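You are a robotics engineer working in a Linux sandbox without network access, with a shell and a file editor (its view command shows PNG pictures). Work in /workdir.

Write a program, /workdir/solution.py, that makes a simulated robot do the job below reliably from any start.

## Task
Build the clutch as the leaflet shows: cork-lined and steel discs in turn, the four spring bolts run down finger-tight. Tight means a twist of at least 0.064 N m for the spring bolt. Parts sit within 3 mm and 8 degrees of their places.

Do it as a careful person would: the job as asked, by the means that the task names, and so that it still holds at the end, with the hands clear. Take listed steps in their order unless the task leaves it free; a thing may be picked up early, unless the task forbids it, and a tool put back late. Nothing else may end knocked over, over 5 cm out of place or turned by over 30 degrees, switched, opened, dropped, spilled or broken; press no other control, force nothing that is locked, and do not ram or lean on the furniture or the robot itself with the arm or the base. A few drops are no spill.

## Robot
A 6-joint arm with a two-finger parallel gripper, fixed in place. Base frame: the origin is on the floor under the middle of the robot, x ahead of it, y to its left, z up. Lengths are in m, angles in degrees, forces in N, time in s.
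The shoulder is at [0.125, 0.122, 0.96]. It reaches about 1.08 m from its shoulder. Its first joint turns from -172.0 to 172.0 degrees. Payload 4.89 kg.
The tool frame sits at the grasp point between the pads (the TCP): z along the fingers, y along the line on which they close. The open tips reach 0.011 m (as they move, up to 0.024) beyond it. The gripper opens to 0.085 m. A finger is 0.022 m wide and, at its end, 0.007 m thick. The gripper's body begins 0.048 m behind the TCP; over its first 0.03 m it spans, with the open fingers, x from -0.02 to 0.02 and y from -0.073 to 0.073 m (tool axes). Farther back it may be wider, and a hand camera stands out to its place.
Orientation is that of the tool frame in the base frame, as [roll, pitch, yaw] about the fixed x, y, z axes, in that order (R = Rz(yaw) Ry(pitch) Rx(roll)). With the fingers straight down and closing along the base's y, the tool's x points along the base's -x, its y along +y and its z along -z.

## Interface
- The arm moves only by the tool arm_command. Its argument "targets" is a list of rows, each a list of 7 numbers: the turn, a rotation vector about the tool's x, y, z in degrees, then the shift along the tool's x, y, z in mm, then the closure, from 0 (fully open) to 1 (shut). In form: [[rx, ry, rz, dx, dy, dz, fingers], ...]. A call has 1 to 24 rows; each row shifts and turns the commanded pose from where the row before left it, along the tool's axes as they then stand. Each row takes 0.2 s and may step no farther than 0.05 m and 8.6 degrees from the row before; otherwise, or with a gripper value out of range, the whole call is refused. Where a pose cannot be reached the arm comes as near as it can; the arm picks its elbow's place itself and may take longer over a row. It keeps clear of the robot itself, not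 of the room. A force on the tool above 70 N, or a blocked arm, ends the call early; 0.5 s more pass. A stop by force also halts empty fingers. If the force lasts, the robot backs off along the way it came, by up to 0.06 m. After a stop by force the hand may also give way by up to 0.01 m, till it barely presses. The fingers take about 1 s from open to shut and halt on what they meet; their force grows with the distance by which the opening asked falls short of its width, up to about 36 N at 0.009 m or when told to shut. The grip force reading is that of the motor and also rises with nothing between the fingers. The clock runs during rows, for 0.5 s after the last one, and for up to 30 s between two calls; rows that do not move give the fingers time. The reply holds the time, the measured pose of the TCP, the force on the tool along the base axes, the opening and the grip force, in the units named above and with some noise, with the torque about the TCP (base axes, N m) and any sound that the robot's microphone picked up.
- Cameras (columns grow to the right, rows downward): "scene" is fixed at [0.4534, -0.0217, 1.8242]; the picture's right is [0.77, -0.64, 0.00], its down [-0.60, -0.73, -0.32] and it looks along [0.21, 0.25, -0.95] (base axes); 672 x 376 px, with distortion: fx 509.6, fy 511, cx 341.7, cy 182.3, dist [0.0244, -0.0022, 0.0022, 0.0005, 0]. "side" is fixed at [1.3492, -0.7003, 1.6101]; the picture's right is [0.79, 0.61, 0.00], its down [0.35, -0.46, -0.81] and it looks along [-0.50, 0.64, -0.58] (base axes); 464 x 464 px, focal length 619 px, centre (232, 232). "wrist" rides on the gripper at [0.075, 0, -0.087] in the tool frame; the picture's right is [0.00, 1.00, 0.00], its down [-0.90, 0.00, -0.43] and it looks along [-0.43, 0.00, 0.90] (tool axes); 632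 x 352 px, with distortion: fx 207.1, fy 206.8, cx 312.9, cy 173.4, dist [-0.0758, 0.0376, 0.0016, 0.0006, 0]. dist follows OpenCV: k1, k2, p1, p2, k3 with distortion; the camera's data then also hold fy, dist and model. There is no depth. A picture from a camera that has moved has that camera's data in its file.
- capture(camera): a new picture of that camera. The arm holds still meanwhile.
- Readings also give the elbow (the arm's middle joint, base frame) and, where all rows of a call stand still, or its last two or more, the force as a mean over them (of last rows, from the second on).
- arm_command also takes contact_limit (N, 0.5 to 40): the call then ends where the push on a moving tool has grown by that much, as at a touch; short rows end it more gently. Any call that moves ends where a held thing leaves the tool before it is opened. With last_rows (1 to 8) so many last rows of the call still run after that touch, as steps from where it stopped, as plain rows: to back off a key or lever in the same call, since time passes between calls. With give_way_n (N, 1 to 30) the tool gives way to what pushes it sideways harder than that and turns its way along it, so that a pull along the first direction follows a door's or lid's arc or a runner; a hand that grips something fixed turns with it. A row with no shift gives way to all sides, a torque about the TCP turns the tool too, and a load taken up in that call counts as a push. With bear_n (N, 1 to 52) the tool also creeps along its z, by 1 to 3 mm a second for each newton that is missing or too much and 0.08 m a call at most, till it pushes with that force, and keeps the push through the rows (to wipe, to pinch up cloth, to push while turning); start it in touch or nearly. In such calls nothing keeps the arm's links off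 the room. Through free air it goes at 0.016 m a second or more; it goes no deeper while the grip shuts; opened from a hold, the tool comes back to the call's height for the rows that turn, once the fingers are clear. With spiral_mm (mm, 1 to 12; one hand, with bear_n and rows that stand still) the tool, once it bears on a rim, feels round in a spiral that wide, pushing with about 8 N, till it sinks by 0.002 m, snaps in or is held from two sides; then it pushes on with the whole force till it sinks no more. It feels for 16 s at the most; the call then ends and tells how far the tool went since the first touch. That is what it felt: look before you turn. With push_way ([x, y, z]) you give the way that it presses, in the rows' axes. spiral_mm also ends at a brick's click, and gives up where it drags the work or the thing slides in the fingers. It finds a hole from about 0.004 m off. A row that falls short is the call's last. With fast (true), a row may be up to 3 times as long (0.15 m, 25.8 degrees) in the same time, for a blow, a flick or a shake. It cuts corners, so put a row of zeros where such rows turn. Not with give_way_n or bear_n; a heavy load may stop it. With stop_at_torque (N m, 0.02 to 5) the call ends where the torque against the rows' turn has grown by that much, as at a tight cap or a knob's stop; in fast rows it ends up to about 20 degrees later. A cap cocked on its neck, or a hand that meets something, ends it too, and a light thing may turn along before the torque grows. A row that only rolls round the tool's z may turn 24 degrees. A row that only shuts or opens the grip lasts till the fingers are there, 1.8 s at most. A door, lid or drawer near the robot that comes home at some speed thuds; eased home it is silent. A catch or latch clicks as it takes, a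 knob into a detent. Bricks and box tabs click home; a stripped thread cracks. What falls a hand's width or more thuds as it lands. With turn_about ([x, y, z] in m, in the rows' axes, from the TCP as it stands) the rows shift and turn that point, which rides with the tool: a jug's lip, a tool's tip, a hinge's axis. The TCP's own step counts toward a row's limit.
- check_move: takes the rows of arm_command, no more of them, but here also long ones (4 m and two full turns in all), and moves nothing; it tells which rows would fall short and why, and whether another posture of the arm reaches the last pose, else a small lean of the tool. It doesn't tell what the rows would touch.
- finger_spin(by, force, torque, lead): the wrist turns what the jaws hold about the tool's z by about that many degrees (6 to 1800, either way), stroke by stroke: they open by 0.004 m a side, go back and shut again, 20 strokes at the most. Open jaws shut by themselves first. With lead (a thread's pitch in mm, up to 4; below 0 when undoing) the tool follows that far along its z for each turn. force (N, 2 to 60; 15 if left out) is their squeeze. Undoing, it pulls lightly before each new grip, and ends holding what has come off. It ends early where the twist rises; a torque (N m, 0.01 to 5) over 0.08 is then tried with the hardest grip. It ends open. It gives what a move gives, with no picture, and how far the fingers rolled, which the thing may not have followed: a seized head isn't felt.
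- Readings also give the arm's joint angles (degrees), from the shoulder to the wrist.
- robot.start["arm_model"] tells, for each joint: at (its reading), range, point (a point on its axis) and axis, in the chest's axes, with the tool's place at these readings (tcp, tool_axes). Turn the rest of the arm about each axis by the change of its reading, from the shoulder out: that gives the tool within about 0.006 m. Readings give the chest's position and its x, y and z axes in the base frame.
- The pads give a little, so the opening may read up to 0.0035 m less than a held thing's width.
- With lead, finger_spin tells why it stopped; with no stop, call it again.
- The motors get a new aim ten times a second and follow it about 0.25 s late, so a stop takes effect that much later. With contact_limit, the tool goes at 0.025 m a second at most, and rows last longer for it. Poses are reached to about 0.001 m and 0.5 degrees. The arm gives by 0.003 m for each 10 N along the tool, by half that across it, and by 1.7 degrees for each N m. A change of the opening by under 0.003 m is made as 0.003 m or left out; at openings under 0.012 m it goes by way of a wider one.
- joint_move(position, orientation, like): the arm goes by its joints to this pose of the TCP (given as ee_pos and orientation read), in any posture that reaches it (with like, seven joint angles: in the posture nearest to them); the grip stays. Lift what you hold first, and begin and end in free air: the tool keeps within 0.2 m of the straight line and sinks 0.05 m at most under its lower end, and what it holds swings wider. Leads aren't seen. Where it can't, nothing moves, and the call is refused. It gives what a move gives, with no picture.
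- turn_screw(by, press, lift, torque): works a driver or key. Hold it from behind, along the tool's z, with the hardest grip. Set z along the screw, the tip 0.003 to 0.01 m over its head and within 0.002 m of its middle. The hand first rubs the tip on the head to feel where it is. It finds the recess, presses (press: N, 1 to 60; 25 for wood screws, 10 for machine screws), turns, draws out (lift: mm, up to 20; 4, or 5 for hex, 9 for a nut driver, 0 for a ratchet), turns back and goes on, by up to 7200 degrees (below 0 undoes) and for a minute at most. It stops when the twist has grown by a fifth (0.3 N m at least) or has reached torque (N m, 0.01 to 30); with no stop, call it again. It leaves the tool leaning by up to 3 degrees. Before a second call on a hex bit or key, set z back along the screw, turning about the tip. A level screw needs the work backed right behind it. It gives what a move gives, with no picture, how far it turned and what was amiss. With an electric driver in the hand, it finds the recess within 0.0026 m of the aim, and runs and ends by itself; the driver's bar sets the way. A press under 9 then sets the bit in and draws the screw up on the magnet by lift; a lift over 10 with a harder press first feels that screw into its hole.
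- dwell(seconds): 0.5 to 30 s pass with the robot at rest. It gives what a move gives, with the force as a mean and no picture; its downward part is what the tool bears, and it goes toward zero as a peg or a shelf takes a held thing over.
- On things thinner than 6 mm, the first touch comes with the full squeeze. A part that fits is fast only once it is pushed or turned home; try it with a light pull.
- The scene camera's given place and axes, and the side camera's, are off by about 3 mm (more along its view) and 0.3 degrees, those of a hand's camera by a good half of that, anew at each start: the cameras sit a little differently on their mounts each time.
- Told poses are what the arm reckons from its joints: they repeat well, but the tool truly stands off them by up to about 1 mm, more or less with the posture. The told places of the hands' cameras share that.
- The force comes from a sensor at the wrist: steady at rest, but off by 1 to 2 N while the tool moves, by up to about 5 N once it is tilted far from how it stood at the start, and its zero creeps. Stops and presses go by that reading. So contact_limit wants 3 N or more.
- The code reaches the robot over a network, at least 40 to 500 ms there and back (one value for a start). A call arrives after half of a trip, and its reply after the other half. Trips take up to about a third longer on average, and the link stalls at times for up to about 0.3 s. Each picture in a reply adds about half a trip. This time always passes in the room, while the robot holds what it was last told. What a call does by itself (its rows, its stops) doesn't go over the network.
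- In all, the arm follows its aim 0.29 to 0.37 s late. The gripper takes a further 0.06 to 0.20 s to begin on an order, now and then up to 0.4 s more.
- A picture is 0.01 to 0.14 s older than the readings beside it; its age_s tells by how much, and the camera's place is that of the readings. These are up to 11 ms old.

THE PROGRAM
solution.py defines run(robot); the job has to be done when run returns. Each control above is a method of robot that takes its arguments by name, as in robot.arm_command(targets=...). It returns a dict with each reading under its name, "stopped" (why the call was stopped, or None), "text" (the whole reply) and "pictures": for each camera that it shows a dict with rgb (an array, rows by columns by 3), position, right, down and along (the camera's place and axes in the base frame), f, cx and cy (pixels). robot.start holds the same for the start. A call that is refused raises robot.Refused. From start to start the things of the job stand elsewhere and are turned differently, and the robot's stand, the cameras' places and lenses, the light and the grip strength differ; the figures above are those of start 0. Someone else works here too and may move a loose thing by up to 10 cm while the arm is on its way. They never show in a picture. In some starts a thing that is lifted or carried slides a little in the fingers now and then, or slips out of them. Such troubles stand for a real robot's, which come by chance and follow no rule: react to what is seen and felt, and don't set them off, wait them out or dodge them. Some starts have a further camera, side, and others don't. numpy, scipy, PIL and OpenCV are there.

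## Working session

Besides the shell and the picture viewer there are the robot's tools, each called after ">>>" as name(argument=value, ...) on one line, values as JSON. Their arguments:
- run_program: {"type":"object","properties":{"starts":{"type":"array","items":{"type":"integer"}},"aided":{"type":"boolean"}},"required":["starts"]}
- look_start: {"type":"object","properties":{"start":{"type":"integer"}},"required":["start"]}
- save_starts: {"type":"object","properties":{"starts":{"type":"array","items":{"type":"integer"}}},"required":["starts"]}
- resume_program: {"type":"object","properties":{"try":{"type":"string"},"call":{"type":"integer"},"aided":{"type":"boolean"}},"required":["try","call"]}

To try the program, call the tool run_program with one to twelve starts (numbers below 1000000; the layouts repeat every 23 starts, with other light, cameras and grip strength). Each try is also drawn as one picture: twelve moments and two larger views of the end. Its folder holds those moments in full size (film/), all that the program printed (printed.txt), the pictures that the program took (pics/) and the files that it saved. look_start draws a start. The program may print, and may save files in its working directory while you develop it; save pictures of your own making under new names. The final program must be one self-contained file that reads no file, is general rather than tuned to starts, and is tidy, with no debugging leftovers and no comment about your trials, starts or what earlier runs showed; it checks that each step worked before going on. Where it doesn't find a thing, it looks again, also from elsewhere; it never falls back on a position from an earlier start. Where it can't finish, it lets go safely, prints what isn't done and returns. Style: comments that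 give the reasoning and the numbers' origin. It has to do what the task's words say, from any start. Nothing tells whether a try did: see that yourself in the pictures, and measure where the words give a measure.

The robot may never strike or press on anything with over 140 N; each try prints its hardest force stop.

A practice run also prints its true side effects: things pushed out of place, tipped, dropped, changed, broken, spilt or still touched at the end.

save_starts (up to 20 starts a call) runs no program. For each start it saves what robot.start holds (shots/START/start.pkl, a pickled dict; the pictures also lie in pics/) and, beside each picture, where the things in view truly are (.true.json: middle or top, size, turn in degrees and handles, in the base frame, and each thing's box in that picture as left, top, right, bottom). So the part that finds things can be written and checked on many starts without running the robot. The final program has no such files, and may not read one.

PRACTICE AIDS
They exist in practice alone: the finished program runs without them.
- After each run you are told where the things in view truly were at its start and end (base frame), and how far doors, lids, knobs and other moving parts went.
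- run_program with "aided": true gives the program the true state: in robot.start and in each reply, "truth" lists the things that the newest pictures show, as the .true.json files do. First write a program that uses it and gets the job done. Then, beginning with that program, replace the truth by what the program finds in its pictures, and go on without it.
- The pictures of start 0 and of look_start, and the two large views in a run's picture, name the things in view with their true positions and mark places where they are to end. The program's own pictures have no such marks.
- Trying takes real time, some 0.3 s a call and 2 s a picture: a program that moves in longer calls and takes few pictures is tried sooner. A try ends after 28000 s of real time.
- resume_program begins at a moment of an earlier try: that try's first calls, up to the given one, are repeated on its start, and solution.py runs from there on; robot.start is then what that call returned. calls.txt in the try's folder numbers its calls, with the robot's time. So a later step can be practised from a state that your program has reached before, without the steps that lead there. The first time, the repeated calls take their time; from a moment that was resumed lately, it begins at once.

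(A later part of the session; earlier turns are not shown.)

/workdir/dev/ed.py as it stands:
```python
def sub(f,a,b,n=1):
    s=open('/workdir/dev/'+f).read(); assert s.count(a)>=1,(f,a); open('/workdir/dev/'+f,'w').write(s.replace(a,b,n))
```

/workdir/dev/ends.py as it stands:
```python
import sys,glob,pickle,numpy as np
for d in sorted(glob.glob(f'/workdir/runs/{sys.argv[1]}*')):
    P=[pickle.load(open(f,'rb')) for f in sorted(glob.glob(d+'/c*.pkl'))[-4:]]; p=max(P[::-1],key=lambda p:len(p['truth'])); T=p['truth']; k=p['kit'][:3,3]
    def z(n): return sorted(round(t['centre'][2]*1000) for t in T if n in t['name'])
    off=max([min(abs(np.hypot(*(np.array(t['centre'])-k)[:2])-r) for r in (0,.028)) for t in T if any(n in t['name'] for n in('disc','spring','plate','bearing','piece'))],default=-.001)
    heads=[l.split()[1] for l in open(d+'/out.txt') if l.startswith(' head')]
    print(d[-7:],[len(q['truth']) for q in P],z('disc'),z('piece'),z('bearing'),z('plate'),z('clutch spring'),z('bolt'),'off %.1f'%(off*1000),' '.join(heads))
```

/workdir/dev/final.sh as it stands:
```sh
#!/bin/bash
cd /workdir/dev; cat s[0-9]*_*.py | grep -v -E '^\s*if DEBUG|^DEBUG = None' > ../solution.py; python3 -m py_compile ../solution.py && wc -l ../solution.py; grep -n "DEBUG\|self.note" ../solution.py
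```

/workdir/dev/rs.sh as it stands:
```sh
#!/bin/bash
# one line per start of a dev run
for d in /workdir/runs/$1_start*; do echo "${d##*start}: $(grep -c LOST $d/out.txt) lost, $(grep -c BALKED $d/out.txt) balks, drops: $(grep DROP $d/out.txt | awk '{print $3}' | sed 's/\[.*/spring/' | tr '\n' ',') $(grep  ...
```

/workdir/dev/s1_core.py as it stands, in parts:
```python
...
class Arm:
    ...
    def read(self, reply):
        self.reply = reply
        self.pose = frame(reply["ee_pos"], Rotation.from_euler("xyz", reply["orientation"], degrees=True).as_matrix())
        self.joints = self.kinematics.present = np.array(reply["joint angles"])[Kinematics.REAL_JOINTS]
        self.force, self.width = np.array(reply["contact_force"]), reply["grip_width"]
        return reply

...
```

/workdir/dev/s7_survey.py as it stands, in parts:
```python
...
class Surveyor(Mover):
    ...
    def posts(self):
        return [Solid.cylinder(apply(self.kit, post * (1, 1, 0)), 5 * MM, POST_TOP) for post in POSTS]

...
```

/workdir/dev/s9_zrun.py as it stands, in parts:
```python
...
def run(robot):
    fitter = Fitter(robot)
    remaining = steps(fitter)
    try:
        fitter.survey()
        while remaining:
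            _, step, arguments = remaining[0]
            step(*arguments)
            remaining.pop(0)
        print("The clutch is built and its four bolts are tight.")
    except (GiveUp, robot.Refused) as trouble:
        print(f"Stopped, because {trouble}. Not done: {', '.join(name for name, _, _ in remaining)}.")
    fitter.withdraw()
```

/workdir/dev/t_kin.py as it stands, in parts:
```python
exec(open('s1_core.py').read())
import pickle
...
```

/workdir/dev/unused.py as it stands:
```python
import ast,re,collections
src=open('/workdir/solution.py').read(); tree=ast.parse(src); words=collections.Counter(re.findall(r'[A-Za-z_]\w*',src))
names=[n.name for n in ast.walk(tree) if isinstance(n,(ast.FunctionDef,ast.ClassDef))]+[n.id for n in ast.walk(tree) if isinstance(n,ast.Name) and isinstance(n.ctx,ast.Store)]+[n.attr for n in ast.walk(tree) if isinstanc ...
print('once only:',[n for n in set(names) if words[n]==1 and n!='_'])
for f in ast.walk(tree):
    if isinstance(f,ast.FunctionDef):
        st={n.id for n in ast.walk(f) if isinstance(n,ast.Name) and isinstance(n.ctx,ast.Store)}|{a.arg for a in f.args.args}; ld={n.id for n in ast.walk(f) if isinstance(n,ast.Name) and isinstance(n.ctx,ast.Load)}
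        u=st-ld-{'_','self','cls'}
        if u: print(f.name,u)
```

>>> run_program(starts=[116,137,138,139,140,141,142,143,144,145,146,147], aided=true)

```text
start 116: the program ran to its end; ended at 2471 s after 815 calls; force stops 0; side effects: none; picture: runs/077_start116/film.png
truly, at the start (base frame, m): cork-lined disc middle [0.428, 0.499, 0.819], turned 45.0 degrees; steel disc middle [0.534, 0.392, 0.818], turned 135.0 degrees; cork-lined disc middle [0.449, 0.477, 0.819], turned 45.0 degrees; steel disc middle [0.555, 0.371, 0.818], turned 135.0 degrees; cork-lined disc middle [0.47, 0.456, 0.819], turned 45.0 degrees; steel disc middle [0.576, 0.35, 0.818], turned 135.0 degrees; cork-lined disc middle [0.491, 0.435, 0.819], turned 45.0 degrees; steel disc middle [0.597, 0.329, 0.818], turned -45.0 degrees; cork-lined disc middle [0.513, 0.414, 0.819], turned 45.0 degrees; push piece middle [0.928, -0.133, 0.765], turned -14.0 degrees; release bearing middle [0.878, 0.191, 0.754], turned 70.0 degrees; pressure plate middle [0.928, 0.101, 0.76], turned -37.0 degrees; clutch spring middle [0.629, 0.11, 0.763], turned 142.0 degrees; clutch spring middle [1.067, 0.113, 0.763], turned -43.0 degrees; clutch spring middle [0.701, 0.1, 0.763], turned -44.0 degrees; clutch spring middle [0.748, -0.019, 0.763], turned 109.0 degrees
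truly, at the end (base frame, m): cork-lined disc middle [0.718, 0.237, 0.786], turned 90.0 degrees; steel disc middle [0.718, 0.237, 0.804], turned 105.0 degrees; cork-lined disc middle [0.718, 0.237, 0.791], turned 90.0 degrees; steel disc middle [0.718, 0.237, 0.799], turned 104.0 degrees; cork-lined disc middle [0.718, 0.236, 0.796], turned 90.0 degrees; steel disc middle [0.718, 0.236, 0.793], turned 105.0 degrees; cork-lined disc middle [0.718, 0.237, 0.801], turned 45.0 degrees; steel disc middle [0.718, 0.237, 0.788], turned 103.0 degrees; cork-lined disc middle [0.718, 0.237, 0.806], turned 45.0 degrees; push piece middle [0.718, 0.237, 0.805], turned 19.0 degrees; release bearing middle [0.718, 0.237, 0.813], turned 55.0 degrees; pressure plate middle [0.718, 0.237, 0.818], turned -46.0 degrees; clutch spring middle [0.717, 0.265, 0.826], turned 172.0 degrees; clutch spring middle [0.69, 0.237, 0.826], turned -43.0 degrees; clutch spring middle [0.717, 0.209, 0.826], turned -14.0 degrees; clutch spring middle [0.746, 0.236, 0.826], turned 64.0 degrees

start 137: the program ran to its end; ended at 2272 s after 809 calls; force stops 0; side effects: none; picture: runs/077_start137/film.png
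truly, at the start (base frame, m): cork-lined disc middle [0.392, 0.534, 0.819], turned 45.0 degrees; steel disc middle [0.499, 0.428, 0.818], turned 135.0 degrees; cork-lined disc middle [0.414, 0.513, 0.819], turned 45.0 degrees; steel disc middle [0.52, 0.406, 0.818], turned 135.0 degrees; cork-lined disc middle [0.435, 0.491, 0.819], turned 45.0 degrees; steel disc middle [0.541, 0.385, 0.818], turned 135.0 degrees; cork-lined disc middle [0.456, 0.47, 0.819], turned 45.0 degrees; steel disc middle [0.562, 0.364, 0.818], turned -45.0 degrees; cork-lined disc middle [0.477, 0.449, 0.819], turned 45.0 degrees; push piece middle [1.015, 0.126, 0.765], turned -40.0 degrees; release bearing middle [0.963, 0.008, 0.754], turned -126.0 degrees; pressure plate middle [0.813, 0.083, 0.76], turned -87.0 degrees; clutch spring middle [0.586, 0.155, 0.763], turned 151.0 degrees; clutch spring middle [0.546, 0.216, 0.763], turned 118.0 degrees; clutch spring middle [1.045, 0.038, 0.763], turned 62.0 degrees; clutch spring middle [0.66, 0.139, 0.763], turned 111.0 degrees
truly, at the end (base frame, m): cork-lined disc middle [0.682, 0.272, 0.786], turned 90.0 degrees; steel disc middle [0.682, 0.273, 0.804], turned 105.0 degrees; cork-lined disc middle [0.682, 0.272, 0.791], turned 90.0 degrees; steel disc middle [0.682, 0.273, 0.799], turned 104.0 degrees; cork-lined disc middle [0.682, 0.272, 0.796], turned 90.0 degrees; steel disc middle [0.683, 0.273, 0.793], turned 103.0 degrees; cork-lined disc middle [0.683, 0.272, 0.801], turned 90.0 degrees; steel disc middle [0.682, 0.272, 0.788], turned 106.0 degrees; cork-lined disc middle [0.682, 0.272, 0.806], turned 90.0 degrees; push piece middle [0.682, 0.272, 0.805], turned -39.0 degrees; release bearing middle [0.682, 0.272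, 0.813], turned -96.0 degrees; pressure plate middle [0.682, 0.272, 0.818], turned -45.0 degrees; clutch spring middle [0.655, 0.272, 0.826], turned 91.0 degrees; clutch spring middle [0.683, 0.3, 0.826], turned 133.0 degrees; clutch spring middle [0.71, 0.273, 0.826], turned -163.0 degrees; clutch spring middle [0.682, 0.244, 0.826], turned 141.0 degrees

start 138: the program ran to its end; ended at 2229 s after 820 calls; force stops 0; side effects: none; picture: runs/077_start138/film.png
truly, at the start (base frame, m): cork-lined disc middle [0.392, 0.463, 0.819], turned 45.0 degrees; steel disc middle [0.499, 0.357, 0.818], turned 135.0 degrees; cork-lined disc middle [0.414, 0.442, 0.819], turned 45.0 degrees; steel disc middle [0.52, 0.336, 0.818], turned 135.0 degrees; cork-lined disc middle [0.435, 0.421, 0.819], turned 45.0 degrees; steel disc middle [0.541, 0.315, 0.818], turned 135.0 degrees; cork-lined disc middle [0.456, 0.4, 0.819], turned 45.0 degrees; steel disc middle [0.562, 0.294, 0.818], turned -45.0 degrees; cork-lined disc middle [0.477, 0.378, 0.819], turned 45.0 degrees; push piece middle [0.927, -0.165, 0.765], turned 24.0 degrees; release bearing middle [0.869, -0.216, 0.754], turned 91.0 degrees; pressure plate middle [0.851, 0.079, 0.76], turned -44.0 degrees; clutch spring middle [0.921, 0.137, 0.763], turned 102.0 degrees; clutch spring middle [0.887, -0.118, 0.763], turned -145.0 degrees; clutch spring middle [0.518, 0.161, 0.763], turned 2.0 degrees; clutch spring middle [0.983, -0.128, 0.763], turned -7.0 degrees
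truly, at the end (base frame, m):

start 139: the program ran to its end; ended at 2292 s after 828 calls; force stops 0; side effects: none; picture: runs/077_start139/film.png
truly, at the start (base frame, m): cork-lined disc middle [0.428, 0.499, 0.819], turned 45.0 degrees; steel disc middle [0.534, 0.392, 0.818], turned 135.0 degrees; cork-lined disc middle [0.449, 0.477, 0.819], turned 45.0 degrees; steel disc middle [0.555, 0.371, 0.818], turned 135.0 degrees; cork-lined disc middle [0.47, 0.456, 0.819], turned 45.0 degrees; steel disc middle [0.576, 0.35, 0.818], turned 135.0 degrees; cork-lined disc middle [0.491, 0.435, 0.819], turned 45.0 degrees; steel disc middle [0.597, 0.329, 0.818], turned -45.0 degrees; cork-lined disc middle [0.513, 0.414, 0.819], turned 45.0 degrees; push piece middle [0.928, -0.133, 0.765], turned -14.0 degrees; release bearing middle [0.878, 0.191, 0.754], turned 70.0 degrees; pressure plate middle [0.928, 0.101, 0.76], turned -37.0 degrees; clutch spring middle [0.629, 0.11, 0.763], turned 142.0 degrees; clutch spring middle [1.067, 0.113, 0.763], turned -43.0 degrees; clutch spring middle [0.701, 0.1, 0.763], turned -44.0 degrees; clutch spring middle [0.748, -0.019, 0.763], turned 109.0 degrees
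truly, at the end (base frame, m): cork-lined disc middle [0.718, 0.237, 0.786], turned 90.0 degrees; steel disc middle [0.718, 0.237, 0.804], turned 105.0 degrees; cork-lined disc middle [0.718, 0.237, 0.791], turned 90.0 degrees; steel disc middle [0.718, 0.237, 0.799], turned 105.0 degrees; cork-lined disc middle [0.718, 0.236, 0.796], turned 90.0 degrees; steel disc middle [0.718, 0.237, 0.793], turned 105.0 degrees; cork-lined disc middle [0.718, 0.237, 0.801], turned 45.0 degrees; steel disc middle [0.718, 0.237, 0.788], turned 107.0 degrees; cork-lined disc middle [0.718, 0.237, 0.806], turned 45.0 degrees; push piece middle [0.718, 0.237, 0.805], turned 19.0 degrees; release bearing middle [0.718, 0.237, 0.813], turned 55.0 degrees; pressure plate middle [0.718, 0.237, 0.818], turned -45.0 degrees; clutch spring middle [0.717, 0.266, 0.826], turned 171.0 degrees; clutch spring middle [0.745, 0.237, 0.826], turned 47.0 degrees; clutch spring middle [0.717, 0.209, 0.826], turned -14.0 degrees; clutch spring middle [0.69, 0.237, 0.826], turned 64.0 degrees

start 140: the program ran to its end; ended at 2451 s after 840 calls; force stops 0; side effects: none; picture: runs/077_start140/film.png
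truly, at the start (base frame, m): cork-lined disc middle [0.817, -0.11, 0.819], turned -45.0 degrees; steel disc middle [0.711, -0.216, 0.818], turned 45.0 degrees; cork-lined disc middle [0.795, -0.131, 0.819], turned -45.0 degrees; steel disc middle [0.689, -0.237, 0.818], turned 45.0 degrees; cork-lined disc middle [0.774, -0.152, 0.819], turned -45.0 degrees; steel disc middle [0.668, -0.258, 0.818], turned 45.0 degrees; cork-lined disc middle [0.753, -0.173, 0.819], turned -45.0 degrees; steel disc middle [0.647, -0.279, 0.818], turned -135.0 degrees; cork-lined disc middle [0.732, -0.194, 0.819], turned -45.0 degrees; push piece middle [0.48, -0.745, 0.765], turned -115.0 degrees; release bearing middle [0.449, -0.311, 0.754], turned -101.0 degrees; pressure plate middle [0.394, -0.549, 0.76], turned 23.0 degrees; clutch spring middle [0.277, -0.459, 0.763], turned -169.0 degrees; clutch spring middle [0.381, -0.751, 0.763], turned -118.0 degrees; clutch spring middle [0.386, -0.347, 0.763], turned 95.0 degrees; clutch spring middle [0.142, -0.563, 0.763], turned -161.0 degrees
truly, at the end (base frame, m): cork-lined disc middle [0.555, -0.399, 0.786], turned 90.0 degrees; steel disc middle [0.555, -0.399, 0.804], turned 45.0 degrees; cork-lined disc middle [0.555, -0.4, 0.791], turned 90.0 degrees; steel disc middle [0.555, -0.4, 0.799], turned 45.0 degrees; cork-lined disc middle [0.555, -0.4, 0.796], turned 90.0 degrees; steel disc middle [0.555, -0.399, 0.793], turned 44.0 degrees; cork-lined disc middle [0.555, -0.4, 0.801], turned 90.0 degrees; steel disc middle [0.555, -0.399, 0.788], turned 15.0 degrees; cork-lined disc middle [0.555, -0.4, 0.806], turned 90.0 degrees; push piece middle [0.555, -0.399, 0.805], turned -68.0 degrees; release bearing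 middle [0.555, -0.4, 0.814], turned -71.0 degrees; pressure plate middle [0.555, -0.399, 0.818], turned 45.0 degrees; clutch spring middle [0.583, -0.4, 0.826], turned -154.0 degrees; clutch spring middle [0.527, -0.4, 0.826], turned -88.0 degrees; clutch spring middle [0.555, -0.372, 0.826], turned -176.0 degrees; clutch spring middle [0.555, -0.428, 0.826], turned 169.0 degrees

start 141: the program ran to its end; ended at 2215 s after 792 calls; force stops 0; side effects: none; picture: runs/077_start141/film.png
truly, at the start (base frame, m): cork-lined disc middle [0.392, 0.534, 0.819], turned 45.0 degrees; steel disc middle [0.499, 0.428, 0.818], turned 135.0 degrees; cork-lined disc middle [0.414, 0.513, 0.819], turned 45.0 degrees; steel disc middle [0.52, 0.406, 0.818], turned 135.0 degrees; cork-lined disc middle [0.435, 0.491, 0.819], turned 45.0 degrees; steel disc middle [0.541, 0.385, 0.818], turned 135.0 degrees; cork-lined disc middle [0.456, 0.47, 0.819], turned 45.0 degrees; steel disc middle [0.562, 0.364, 0.818], turned -45.0 degrees; cork-lined disc middle [0.477, 0.449, 0.819], turned 45.0 degrees; push piece middle [0.951, 0.131, 0.765], turned 33.0 degrees; release bearing middle [0.54, 0.227, 0.754], turned -77.0 degrees; pressure plate middle [0.824, 0.201, 0.76], turned 82.0 degrees; clutch spring middle [0.564, 0.153, 0.763], turned 49.0 degrees; clutch spring middle [1.041, 0.109, 0.763], turned 46.0 degrees; clutch spring middle [0.771, 0.1, 0.763], turned 70.0 degrees; clutch spring middle [0.669, 0.108, 0.763], turned -133.0 degrees
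truly, at the end (base frame, m): cork-lined disc middle [0.682, 0.272, 0.786], turned 90.0 degrees; steel disc middle [0.682, 0.272, 0.804], turned 105.0 degrees; cork-lined disc middle [0.683, 0.272, 0.791], turned 90.0 degrees; steel disc middle [0.682, 0.273, 0.799], turned 104.0 degrees; cork-lined disc middle [0.682, 0.272, 0.796], turned 90.0 degrees; steel disc middle [0.683, 0.273, 0.793], turned 103.0 degrees; cork-lined disc middle [0.682, 0.272, 0.801], turned 90.0 degrees; steel disc middle [0.683, 0.272, 0.788], turned 106.0 degrees; cork-lined disc middle [0.682, 0.272, 0.806], turned 90.0 degrees; push piece middle [0.682, 0.272, 0.805], turned 48.0 degrees; release bearing middle [0.682, 0.272, 0.813], turned -108.0 degrees; pressure plate middle [0.682, 0.272, 0.818], turned 45.0 degrees; clutch spring middle [0.654, 0.273, 0.826], turned -12.0 degrees; clutch spring middle [0.682, 0.3, 0.826], turned 102.0 degrees; clutch spring middle [0.682, 0.244, 0.826], turned 115.0 degrees; clutch spring middle [0.71, 0.273, 0.826], turned 168.0 degrees

start 142: the program ran to its end; ended at 2193 s after 767 calls; force stops 0; side effects: none; picture: runs/077_start142/film.png
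truly, at the start (base frame, m): cork-lined disc middle [0.392, 0.463, 0.819], turned 45.0 degrees; steel disc middle [0.499, 0.357, 0.818], turned 135.0 degrees; cork-lined disc middle [0.414, 0.442, 0.819], turned 45.0 degrees; steel disc middle [0.52, 0.336, 0.818], turned 135.0 degrees; cork-lined disc middle [0.435, 0.421, 0.819], turned 45.0 degrees; steel disc middle [0.541, 0.315, 0.818], turned 135.0 degrees; cork-lined disc middle [0.456, 0.4, 0.819], turned 45.0 degrees; steel disc middle [0.562, 0.294, 0.818], turned -45.0 degrees; cork-lined disc middle [0.477, 0.378, 0.819], turned 45.0 degrees; push piece middle [0.913, -0.134, 0.765], turned -91.0 degrees; release bearing middle [0.887, -0.172, 0.754], turned -30.0 degrees; pressure plate middle [0.875, 0.097, 0.76], turned -3.0 degrees; clutch spring middle [0.776, -0.041, 0.763], turned -149.0 degrees; clutch spring middle [0.495, 0.222, 0.763], turned -160.0 degrees; clutch spring middle [0.831, -0.033, 0.763], turned -75.0 degrees; clutch spring middle [1.067, 0.113, 0.763], turned -101.0 degrees
truly, at the end (base frame, m):

start 143: the program ran to its end; ended at 2385 s after 888 calls; force stops 0; side effects: none; picture: runs/077_start143/film.png
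truly, at the start (base frame, m): cork-lined disc middle [0.392, 0.605, 0.819], turned 45.0 degrees; steel disc middle [0.499, 0.498, 0.818], turned 135.0 degrees; cork-lined disc middle [0.414, 0.583, 0.819], turned 45.0 degrees; steel disc middle [0.52, 0.477, 0.818], turned 135.0 degrees; cork-lined disc middle [0.435, 0.562, 0.819], turned 45.0 degrees; steel disc middle [0.541, 0.456, 0.818], turned 135.0 degrees; cork-lined disc middle [0.456, 0.541, 0.819], turned 45.0 degrees; steel disc middle [0.562, 0.435, 0.818], turned -45.0 degrees; cork-lined disc middle [0.477, 0.52, 0.819], turned 45.0 degrees; push piece middle [0.865, 0.275, 0.765], turned -136.0 degrees; release bearing middle [0.73, 0.451, 0.754], turned -164.0 degrees; pressure plate middle [0.824, 0.174, 0.76], turned 135.0 degrees; clutch spring middle [0.864, -0.062, 0.763], turned -16.0 degrees; clutch spring middle [0.581, 0.237, 0.763], turned 117.0 degrees; clutch spring middle [1.048, 0.172, 0.763], turned 56.0 degrees; clutch spring middle [0.664, 0.16, 0.763], turned 75.0 degrees
truly, at the end (base frame, m):

start 144: the program ran to its end; ended at 2080 s after 797 calls; force stops 0; side effects: none; picture: runs/077_start144/film.png
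truly, at the start (base frame, m): cork-lined disc middle [0.817, 0.032, 0.819], turned -45.0 degrees; steel disc middle [0.711, -0.074, 0.818], turned 45.0 degrees; cork-lined disc middle [0.795, 0.011, 0.819], turned -45.0 degrees; steel disc middle [0.689, -0.096, 0.818], turned 45.0 degrees; cork-lined disc middle [0.774, -0.011, 0.819], turned -45.0 degrees; steel disc middle [0.668, -0.117, 0.818], turned 45.0 degrees; cork-lined disc middle [0.753, -0.032, 0.819], turned -45.0 degrees; steel disc middle [0.647, -0.138, 0.818], turned -135.0 degrees; cork-lined disc middle [0.732, -0.053, 0.819], turned -45.0 degrees; push piece middle [0.358, -0.328, 0.765], turned -141.0 degrees; release bearing middle [0.381, -0.402, 0.754], turned 104.0 degrees; pressure plate middle [0.476, -0.452, 0.76], turned 49.0 degrees; clutch spring middle [0.619, -0.016, 0.763], turned 50.0 degrees; clutch spring middle [0.527, -0.124, 0.763], turned -159.0 degrees; clutch spring middle [0.282, -0.289, 0.763], turned 85.0 degrees; clutch spring middle [0.24, -0.345, 0.763], turned 84.0 degrees
truly, at the end (base frame, m): cork-lined disc middle [0.555, -0.258, 0.786], turned 90.0 degrees; steel disc middle [0.555, -0.258, 0.804], turned 75.0 degrees; cork-lined disc middle [0.555, -0.259, 0.791], turned 90.0 degrees; steel disc middle [0.555, -0.259, 0.799], turned 76.0 degrees; cork-lined disc middle [0.555, -0.258, 0.796], turned 90.0 degrees; steel disc middle [0.555, -0.258, 0.793], turned 44.0 degrees; cork-lined disc middle [0.555, -0.259, 0.801], turned 90.0 degrees; steel disc middle [0.555, -0.259, 0.788], turned 46.0 degrees; cork-lined disc middle [0.555, -0.258, 0.806], turned -135.0 degrees; push piece middle [0.555, -0.258, 0.805], turned -110.0 degrees; release bearing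 middle [0.555, -0.258, 0.814], turned 149.0 degrees; pressure plate middle [0.555, -0.258, 0.818], turned 45.0 degrees; clutch spring middle [0.556, -0.286, 0.826], turned 96.0 degrees; clutch spring middle [0.528, -0.258, 0.826], turned 170.0 degrees; clutch spring middle [0.584, -0.257, 0.826], turned 40.0 degrees; clutch spring middle [0.555, -0.23, 0.826], turned 174.0 degrees

start 145: the program ran to its end; ended at 2338 s after 831 calls; force stops 0; side effects: none; picture: runs/077_start145/film.png
truly, at the start (base frame, m): cork-lined disc middle [0.463, 0.463, 0.819], turned 45.0 degrees; steel disc middle [0.569, 0.357, 0.818], turned 135.0 degrees; cork-lined disc middle [0.484, 0.442, 0.819], turned 45.0 degrees; steel disc middle [0.591, 0.336, 0.818], turned 135.0 degrees; cork-lined disc middle [0.506, 0.421, 0.819], turned 45.0 degrees; steel disc middle [0.612, 0.315, 0.818], turned 135.0 degrees; cork-lined disc middle [0.527, 0.4, 0.819], turned 45.0 degrees; steel disc middle [0.633, 0.294, 0.818], turned -45.0 degrees; cork-lined disc middle [0.548, 0.378, 0.819], turned 45.0 degrees; push piece middle [0.849, -0.031, 0.765], turned 53.0 degrees; release bearing middle [0.841, -0.104, 0.754], turned 158.0 degrees; pressure plate middle [0.902, 0.102, 0.76], turned -144.0 degrees; clutch spring middle [1.081, 0.053, 0.763], turned -100.0 degrees; clutch spring middle [0.696, 0.038, 0.763], turned -147.0 degrees; clutch spring middle [0.893, -0.046, 0.763], turned 39.0 degrees; clutch spring middle [1.011, -0.102, 0.763], turned 75.0 degrees
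truly, at the end (base frame, m): cork-lined disc middle [0.753, 0.201, 0.786], turned 45.0 degrees; steel disc middle [0.753, 0.201, 0.804], turned 105.0 degrees; cork-lined disc middle [0.753, 0.201, 0.791], turned 45.0 degrees; steel disc middle [0.753, 0.202, 0.799], turned 105.0 degrees; cork-lined disc middle [0.753, 0.201, 0.796], turned 45.0 degrees; steel disc middle [0.754, 0.202, 0.793], turned 105.0 degrees; cork-lined disc middle [0.753, 0.201, 0.801], turned 45.0 degrees; steel disc middle [0.753, 0.201, 0.788], turned 105.0 degrees; cork-lined disc middle [0.753, 0.201, 0.806], turned 45.0 degrees; push piece middle [0.753, 0.201, 0.805], turned 69.0 degrees; release bearing middle [0.753, 0.202, 0.813], turned 173.0 degrees; pressure plate middle [0.753, 0.201, 0.818], turned -135.0 degrees; clutch spring middle [0.725, 0.202, 0.826], turned -130.0 degrees; clutch spring middle [0.781, 0.202, 0.826], turned 169.0 degrees; clutch spring middle [0.753, 0.229, 0.826], turned 83.0 degrees; clutch spring middle [0.753, 0.173, 0.826], turned 150.0 degrees

start 146: the program ran to its end; ended at 2358 s after 894 calls; force stops 0; side effects: none; picture: runs/077_start146/film.png
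truly, at the start (base frame, m): cork-lined disc middle [0.286, 0.569, 0.819], turned 45.0 degrees; steel disc middle [0.393, 0.463, 0.818], turned 135.0 degrees; cork-lined disc middle [0.308, 0.548, 0.819], turned 45.0 degrees; steel disc middle [0.414, 0.442, 0.818], turned 135.0 degrees; cork-lined disc middle [0.329, 0.527, 0.819], turned 45.0 degrees; steel disc middle [0.435, 0.421, 0.818], turned 135.0 degrees; cork-lined disc middle [0.35, 0.506, 0.819], turned 45.0 degrees; steel disc middle [0.456, 0.4, 0.818], turned -45.0 degrees; cork-lined disc middle [0.371, 0.484, 0.819], turned 45.0 degrees; push piece middle [0.665, 0.012, 0.765], turned 100.0 degrees; release bearing middle [0.813, -0.022, 0.754], turned -38.0 degrees; pressure plate middle [0.764, 0.151, 0.76], turned 37.0 degrees; clutch spring middle [0.719, 0.054, 0.763], turned 174.0 degrees; clutch spring middle [0.822, 0.285, 0.763], turned -43.0 degrees; clutch spring middle [0.737, 0.366, 0.763], turned 152.0 degrees; clutch spring middle [0.907, 0.033, 0.763], turned 94.0 degrees
truly, at the end (base frame, m): cork-lined disc middle [0.576, 0.308, 0.786], turned 90.0 degrees; steel disc middle [0.576, 0.308, 0.804], turned 105.0 degrees; cork-lined disc middle [0.576, 0.308, 0.791], turned 90.0 degrees; steel disc middle [0.576, 0.308, 0.799], turned 104.0 degrees; cork-lined disc middle [0.576, 0.307, 0.796], turned 90.0 degrees; steel disc middle [0.576, 0.308, 0.793], turned 107.0 degrees; cork-lined disc middle [0.577, 0.307, 0.801], turned 90.0 degrees; steel disc middle [0.576, 0.307, 0.788], turned 104.0 degrees; cork-lined disc middle [0.576, 0.307, 0.806], turned 90.0 degrees; push piece middle [0.576, 0.308, 0.805], turned 117.0 degrees; release bearing middle [0.576, 0.308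, 0.814], turned -36.0 degrees; pressure plate middle [0.577, 0.308, 0.818], turned 45.0 degrees; clutch spring middle [0.577, 0.336, 0.826], turned -141.0 degrees; clutch spring middle [0.577, 0.28, 0.826], turned -13.0 degrees; clutch spring middle [0.549, 0.308, 0.826], turned 75.0 degrees; clutch spring middle [0.605, 0.308, 0.826], turned 51.0 degrees

start 147: the program ran to its end; ended at 2417 s after 887 calls; force stops 0; side effects: none; picture: runs/077_start147/film.png
truly, at the start (base frame, m): cork-lined disc middle [0.357, 0.569, 0.819], turned 45.0 degrees; steel disc middle [0.463, 0.463, 0.818], turned 135.0 degrees; cork-lined disc middle [0.378, 0.548, 0.819], turned 45.0 degrees; steel disc middle [0.484, 0.442, 0.818], turned 135.0 degrees; cork-lined disc middle [0.4, 0.527, 0.819], turned 45.0 degrees; steel disc middle [0.506, 0.421, 0.818], turned 135.0 degrees; cork-lined disc middle [0.421, 0.506, 0.819], turned 45.0 degrees; steel disc middle [0.527, 0.4, 0.818], turned -45.0 degrees; cork-lined disc middle [0.442, 0.484, 0.819], turned 45.0 degrees; push piece middle [0.661, 0.101, 0.765], turned -119.0 degrees; release bearing middle [0.739, 0.123, 0.754], turned 23.0 degrees; pressure plate middle [0.827, 0.184, 0.76], turned -45.0 degrees; clutch spring middle [0.74, 0.393, 0.763], turned 157.0 degrees; clutch spring middle [0.691, 0.148, 0.763], turned -175.0 degrees; clutch spring middle [0.791, 0.377, 0.763], turned 167.0 degrees; clutch spring middle [1.042, 0.133, 0.763], turned 99.0 degrees
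truly, at the end (base frame, m): cork-lined disc middle [0.647, 0.307, 0.786], turned 90.0 degrees; steel disc middle [0.647, 0.307, 0.804], turned 105.0 degrees; cork-lined disc middle [0.647, 0.307, 0.791], turned 90.0 degrees; steel disc middle [0.647, 0.308, 0.799], turned 105.0 degrees; cork-lined disc middle [0.647, 0.307, 0.796], turned 90.0 degrees; steel disc middle [0.647, 0.308, 0.793], turned 106.0 degrees; cork-lined disc middle [0.647, 0.307, 0.801], turned 90.0 degrees; steel disc middle [0.646, 0.307, 0.788], turned 103.0 degrees; cork-lined disc middle [0.647, 0.307, 0.806], turned 90.0 degrees; push piece middle [0.647, 0.307, 0.805], turned -117.0 degrees; release bearing middle [0.647, 0.308, 0.813], turned 8.0 degrees; pressure plate middle [0.647, 0.307, 0.818], turned -45.0 degrees; clutch spring middle [0.619, 0.307, 0.826], turned 82.0 degrees; clutch spring middle [0.676, 0.308, 0.826], turned 125.0 degrees; clutch spring middle [0.647, 0.28, 0.826], turned -178.0 degrees; clutch spring middle [0.647, 0.336, 0.826], turned 159.0 degrees
```

```bash
cd /workdir; dev/rs.sh 077; python3 dev/ends.py 077 | sed -E 's/\[786.*806\]/PACK/' | cut -c1-150; grep -c "shut on nothing" runs/077*/out.txt | tr '\n' ' ' | sed 's/runs.077_start//g; s/.out.txt//g'; cat runs/077*/out.txt | grep -v "ring\|wedge\|  T" | grep -A1 "^shuffle" | cut -c1-80 | head -30
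```

```text
116: 0 lost, 0 balks, drops:  DONE 2471 91 19
137: 0 lost, 0 balks, drops:  DONE 2271 91 19
138: 0 lost, 0 balks, drops:  DONE 2229 86 19
139: 0 lost, 0 balks, drops:  DONE 2292 90 19
140: 0 lost, 1 balks, drops:  DONE 2450 88 19
141: 0 lost, 0 balks, drops:  DONE 2214 82 19
142: 0 lost, 0 balks, drops:  DONE 2192 81 19
143: 1 lost, 0 balks, drops:  DONE 2385 117 19
144: 0 lost, 0 balks, drops:  DONE 2080 85 19
145: 0 lost, 0 balks, drops:  DONE 2337 88 19
146: 1 lost, 0 balks, drops:  DONE 2358 100 19
147: 0 lost, 0 balks, drops:  DONE 2417 102 19
tart116 [16, 16, 16, 16] PACK [805] [813] [818] [826, 826, 826, 826] [] off 0.6 -0.6 -0.7 -0.6 -0.6
tart137 [16, 16, 16, 16] PACK [805] [813] [818] [826, 826, 826, 826] [] off 1.3 -0.1 -0.2 -0.2 -0.2
tart138 [0, 0, 0, 0] [] [] [] [] [] [] off -1.0 -0.5 -0.4 -0.7 -0.5
tart139 [16, 16, 16, 16] PACK [805] [813] [818] [826, 826, 826, 826] [] off 1.2 -0.4 -0.6 -0.7 -0.5
tart140 [16, 16, 16, 16] PACK [805] [814] [818] [826, 826, 826, 826] [] off 0.7 0.1 0.1 -0.0 -0.1
tart141 [16, 16, 16, 16] PACK [805] [813] [818] [826, 826, 826, 826] [] off 1.5 -0.6 -0.5 -0.3 -0.6
tart142 [0, 0, 0, 0] [] [] [] [] [] [] off -1.0 0.1 0.1 -0.1 0.1
tart143 [0, 0, 0, 0] [] [] [] [] [] [] off -1.0 -0.4 -0.3 -0.3 -0.4
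tart144 [16, 16, 16, 16] PACK [805] [814] [818] [826, 826, 826, 826] [] off 1.1 -0.4 -0.5 -0.5 -0.4
tart145 [16, 16, 16, 16] PACK [805] [813] [818] [826, 826, 826, 826] [] off 0.9 -0.6 -0.6 -0.5 -0.5
tart146 [16, 16, 16, 16] PACK [805] [814] [818] [826, 826, 826, 826] [] off 1.2 -0.9 -0.6 -0.5 -0.5
tart147 [16, 16, 16, 16] PACK [805] [813] [818] [826, 826, 826, 826] [] off 1.6 -0.6 -0.3 -0.6 -0.5
116:0 137:0 138:0 139:0 140:0 141:0 142:0 143:0 144:0 145:0 146:0 147:0 shuffle -4.2 None -2.8 [-0.3  0.   0.3]
see True [ 0.9  0.6 36. ] 0 -180
--
shuffle -5.9 None -2.5 [-0.1  0.   0.4]
see True [ 0.7 -0.1 46. ] 0 -180
--
shuffle 3.0 None -2.3 [-0.1  0.2 -0.3]
see True [-0.2  0.2 36. ] 0 -180
--
shuffle -3.4 None -2.9 [ 0.3  0.8 -0.3]
see True [ 0. -0. 56.] 0 -180
```

```bash
cd /workdir/dev; ./final.sh; python3 unused.py; awk 'length>140{print FILENAME": "FNR": "length}' ../solution.py; grep -n -i -E "truth|debug|trial|start [0-9]|run [0-9]|open\(|pickle|print\(" ../solution.py | cut -c1-150; python3 -m pyflakes ../solution.py 2>&1 | head; sed -n 1,40p ../solution.py
```

```text
2169 ../solution.py
once only: []
green {'blue', 'light'}
gold {'light'}
red {'blue', 'light'}
grey {'light'}
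tan {'light'}
wooden {'light'}
press_bearing {'seat'}
586:        trial_mount, trial_kit = model(unknown)
588:            view.remount(trial_mount)
589:        misses = [(view.project(apply(trial_kit, bore)) - pixel) / 0.2 for view, bore, pixel in sightings]
1607:            print("A part could not be set down properly.")
1635:        trials = (Thing(place.part, pivot @ turn(UP, off) @ inverse(pivot) @ place.pose) for off in (0, -25, 25))
1636:        return all(self.roomiest(itertools.islice(self.head_grasps(trial), 12), trial, but=but) for trial in trials)
2166:        print("The clutch is built and its four bolts are tight.")
2168:        print(f"Stopped, because {trouble}. Not done: {', '.join(name for name, _, _ in remaining)}.")
python3.13: No module named pyflakes
import contextlib
import copy
import itertools

import cv2
import numpy as np
from scipy import ndimage, optimize
from scipy.spatial.transform import Rotation

MM = 0.001
EX, EY, UP = np.eye(3)


class GiveUp(Exception):
    """A step cannot be finished."""


class Balked(GiveUp):
    """A move cannot be made; another way of going about the step may still do."""


class Lost(Exception):
    """The held part has left the fingers."""


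# ---------------------------------------------------------------- geometry

def unit(vector):
    return np.asarray(vector, float) / np.linalg.norm(vector)


def heading(degrees):
    return np.array([np.cos(np.radians(degrees)), np.sin(np.radians(degrees)), 0.0])


def azimuth(vector):
    return np.degrees(np.arctan2(vector[1], vector[0]))


def wrap(angle, period=360.0):
```

```bash
cd /workdir; grep -n "#" solution.py | grep -v "# -----" | sed -E 's/^([0-9]+):.*# /\1 /' | cut -c1-140; sed -n '/^class Arm/,/def send/p' solution.py
```

```text
196 the third of the seven readings never moves
202 By check_move, the arm meets the robot's body when swung or leant back farther, and itself when folded more.
204 the arm's own joint angles, which are allowed whatever the limits say
245 within 10 degrees of the wrist's singular posture
252 a nearly straight elbow follows poorly
269 whether the last move ended against something unforeseen
317 what the fingertips pressed on counts as held
337 remap wants an oblong
445 Sizes were triangulated from close pictures. Heights count from the bench top; the kit's frame stands on the
446 bench under the basket's middle, x along the base's long side.
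448 only a seed for the first look; the calibration measures the height
478 the bench's front part, else its back part
688 A disc's frame has z along its axis and x through a tab (cork) or a tooth (steel): it fits the basket when it
689 lies parallel to the kit's frame, or turned from it by whole periods.
714 directions in which the rim suits the fingers
742 the lining shows on the near face
743 bare steel shows best where it stands against what is behind it
787 lying flat
802 the lining's own edges
807 from the floor up, as the leaflet shows
825 Steel is lighter than the wall's shaded face; the wall's own rim has its light side outward.
860 its edges are faint, so a free fit may find better ones by chance; but wherever it lies, it hides the cork
889 room to leave when carrying it, should it slide and tip a little
977 Heights of the parts' lower ends once they are fitted, from the sizes of what they rest on.
982 its thread takes 2.5 mm in
984 The height at which a part stays if it drops onto the clutch: on the posts, or on the plate.
1031 joint angles at which a move has failed
1100 what slips should not fall far
1101 the arm cuts corners by about that much
1115 no steeper than 45 degrees
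1201 how often the fingers have failed to take it as it lies
1219 the plainest to see come first
1240 nothing is known yet but that the leaflet is the tallest thing on the bench
1305 from afar, steel may just mirror the wood
1343 wide as it is, it may lie partly on something else
1385 the part in the fingers, with its pose in the tool frame
1386 where that part lay
1425 its stem may have dropped into a hole
1445 one that has just been handled comes first
1483 what a finger has met may not be in the way from another side
1498 they centre it and turn its axis parallel to themselves
1510 someone may have moved it meanwhile
1514 a hexagon is 2 mm wider across its corners
1515 what is fixed does not come up
1565 it has turned in the fingers and may hang any way
1619 leaning pads reach lowest with a corner
1629 closing, the pads may turn it
1648 upside down, it can only be tipped over in one go
1679 between two tabs, the tips reaching in to the lining's inner edge
1682 across the ring at a tab or tooth; leaning, the pads reach down with a corner
1722 the fit is good to 2 degrees, but can mistake teeth for notches
1723 discs are racked with a tab or tooth at a set angle
1817 the tips catch so low an edge only while they bear on its support
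1833 up in its own plane, as out of a slot
1843 its tabs soon stop a cork disc that leans
1895 teeth hardly show on the hub
1901 the arm's give turns 2 mm into some 5 N
1937 a disc that slips early drops back into its slot
1939 sunlight can blot out the face that it falls on
1941 one not yet touched is felt for where the survey of the rack showed it
1959 N m: finger-tight, and well over the 0.064 asked for in spite of the sensor's noise
1982 at the end of its reach the arm can only look aslant
2032 most often it drops back to where it was
2039 laid down anew, it may be easier to take
2085 2.5 mm more is some 7 N more; a push fit takes 45 N at most
2132 a second stop at the same twist shows that the first was no passing jerk
class Arm:
    """Turns poses into rows, and keeps track of the commanded pose from which the rows count."""

    def __init__(self, robot):
        self.robot, self.kinematics = robot, Kinematics(robot.start)
        self.closure = 1 - min(robot.start["grip_width"] / FULL_OPENING, 1)
        self.holding = False
        self.jarred = False  # whether the last move ended against something unforeseen
        self.random = np.random.default_rng(0)
        self.read(robot.start)
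        self.anchor()

    def read(self, reply):
        self.reply = reply
        self.pose = frame(reply["ee_pos"], Rotation.from_euler("xyz", reply["orientation"], degrees=True).as_matrix())
        self.joints = self.kinematics.present = np.array(reply["joint angles"])[Kinematics.REAL_JOINTS]
        self.force, self.width = np.array(reply["contact_force"]), reply["grip_width"]
        return reply

    def anchor(self):
        """After a stop the commanded pose is known only from the readings."""
        self.aim, self.moves_since_anchor = self.pose, 0

    def send(self, poses, closure=None, **options):
```

```bash
cd /workdir/dev; grep -n "raise Lost" s*.py; python3 - <<'E'
from ed import sub
s=open('s1_core.py').read()
doc='''"""Builds the clutch as its leaflet shows: nine discs, push piece, bearing, pressure plate, four springs, four bolts.

The program first finds the kit and calibrates the hand's camera on the hub's posts. Every part is then measured from
close by just before it is taken, and its fit is checked by sight or touch before the next step. What slips, has been
moved or will not go in is looked for anew. Poses are 4 x 4 matrices in the base frame, in metres; angles are degrees.
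"""

'''
if not s.startswith('"""'): open('s1_core.py','w').write(doc+s)
sub('s9_zrun.py',"except (GiveUp, robot.Refused) as trouble:","except (GiveUp, Lost, robot.Refused) as trouble:")
E
grep -n -B3 "raise Lost" s6_move.py s1_core.py
```

```text
s6_move.py:134:            raise Lost
s6_move.py-131-
s6_move.py-132-    def check_grip(self):
s6_move.py-133-        if self.arm.holding and self.arm.width < 1 * MM:
s6_move.py:134:            raise Lost
```

```bash
cd /workdir/dev; sed -i 's/            raise Lost$/            raise Lost("a part has slipped out of the fingers")/' s6_move.py; ./final.sh; cp ../solution.py final_078.py.txt; md5sum ../solution.py
```

```text
2176 ../solution.py
53d041fea3081751d3a2b46246fa28ee  ../solution.py
```

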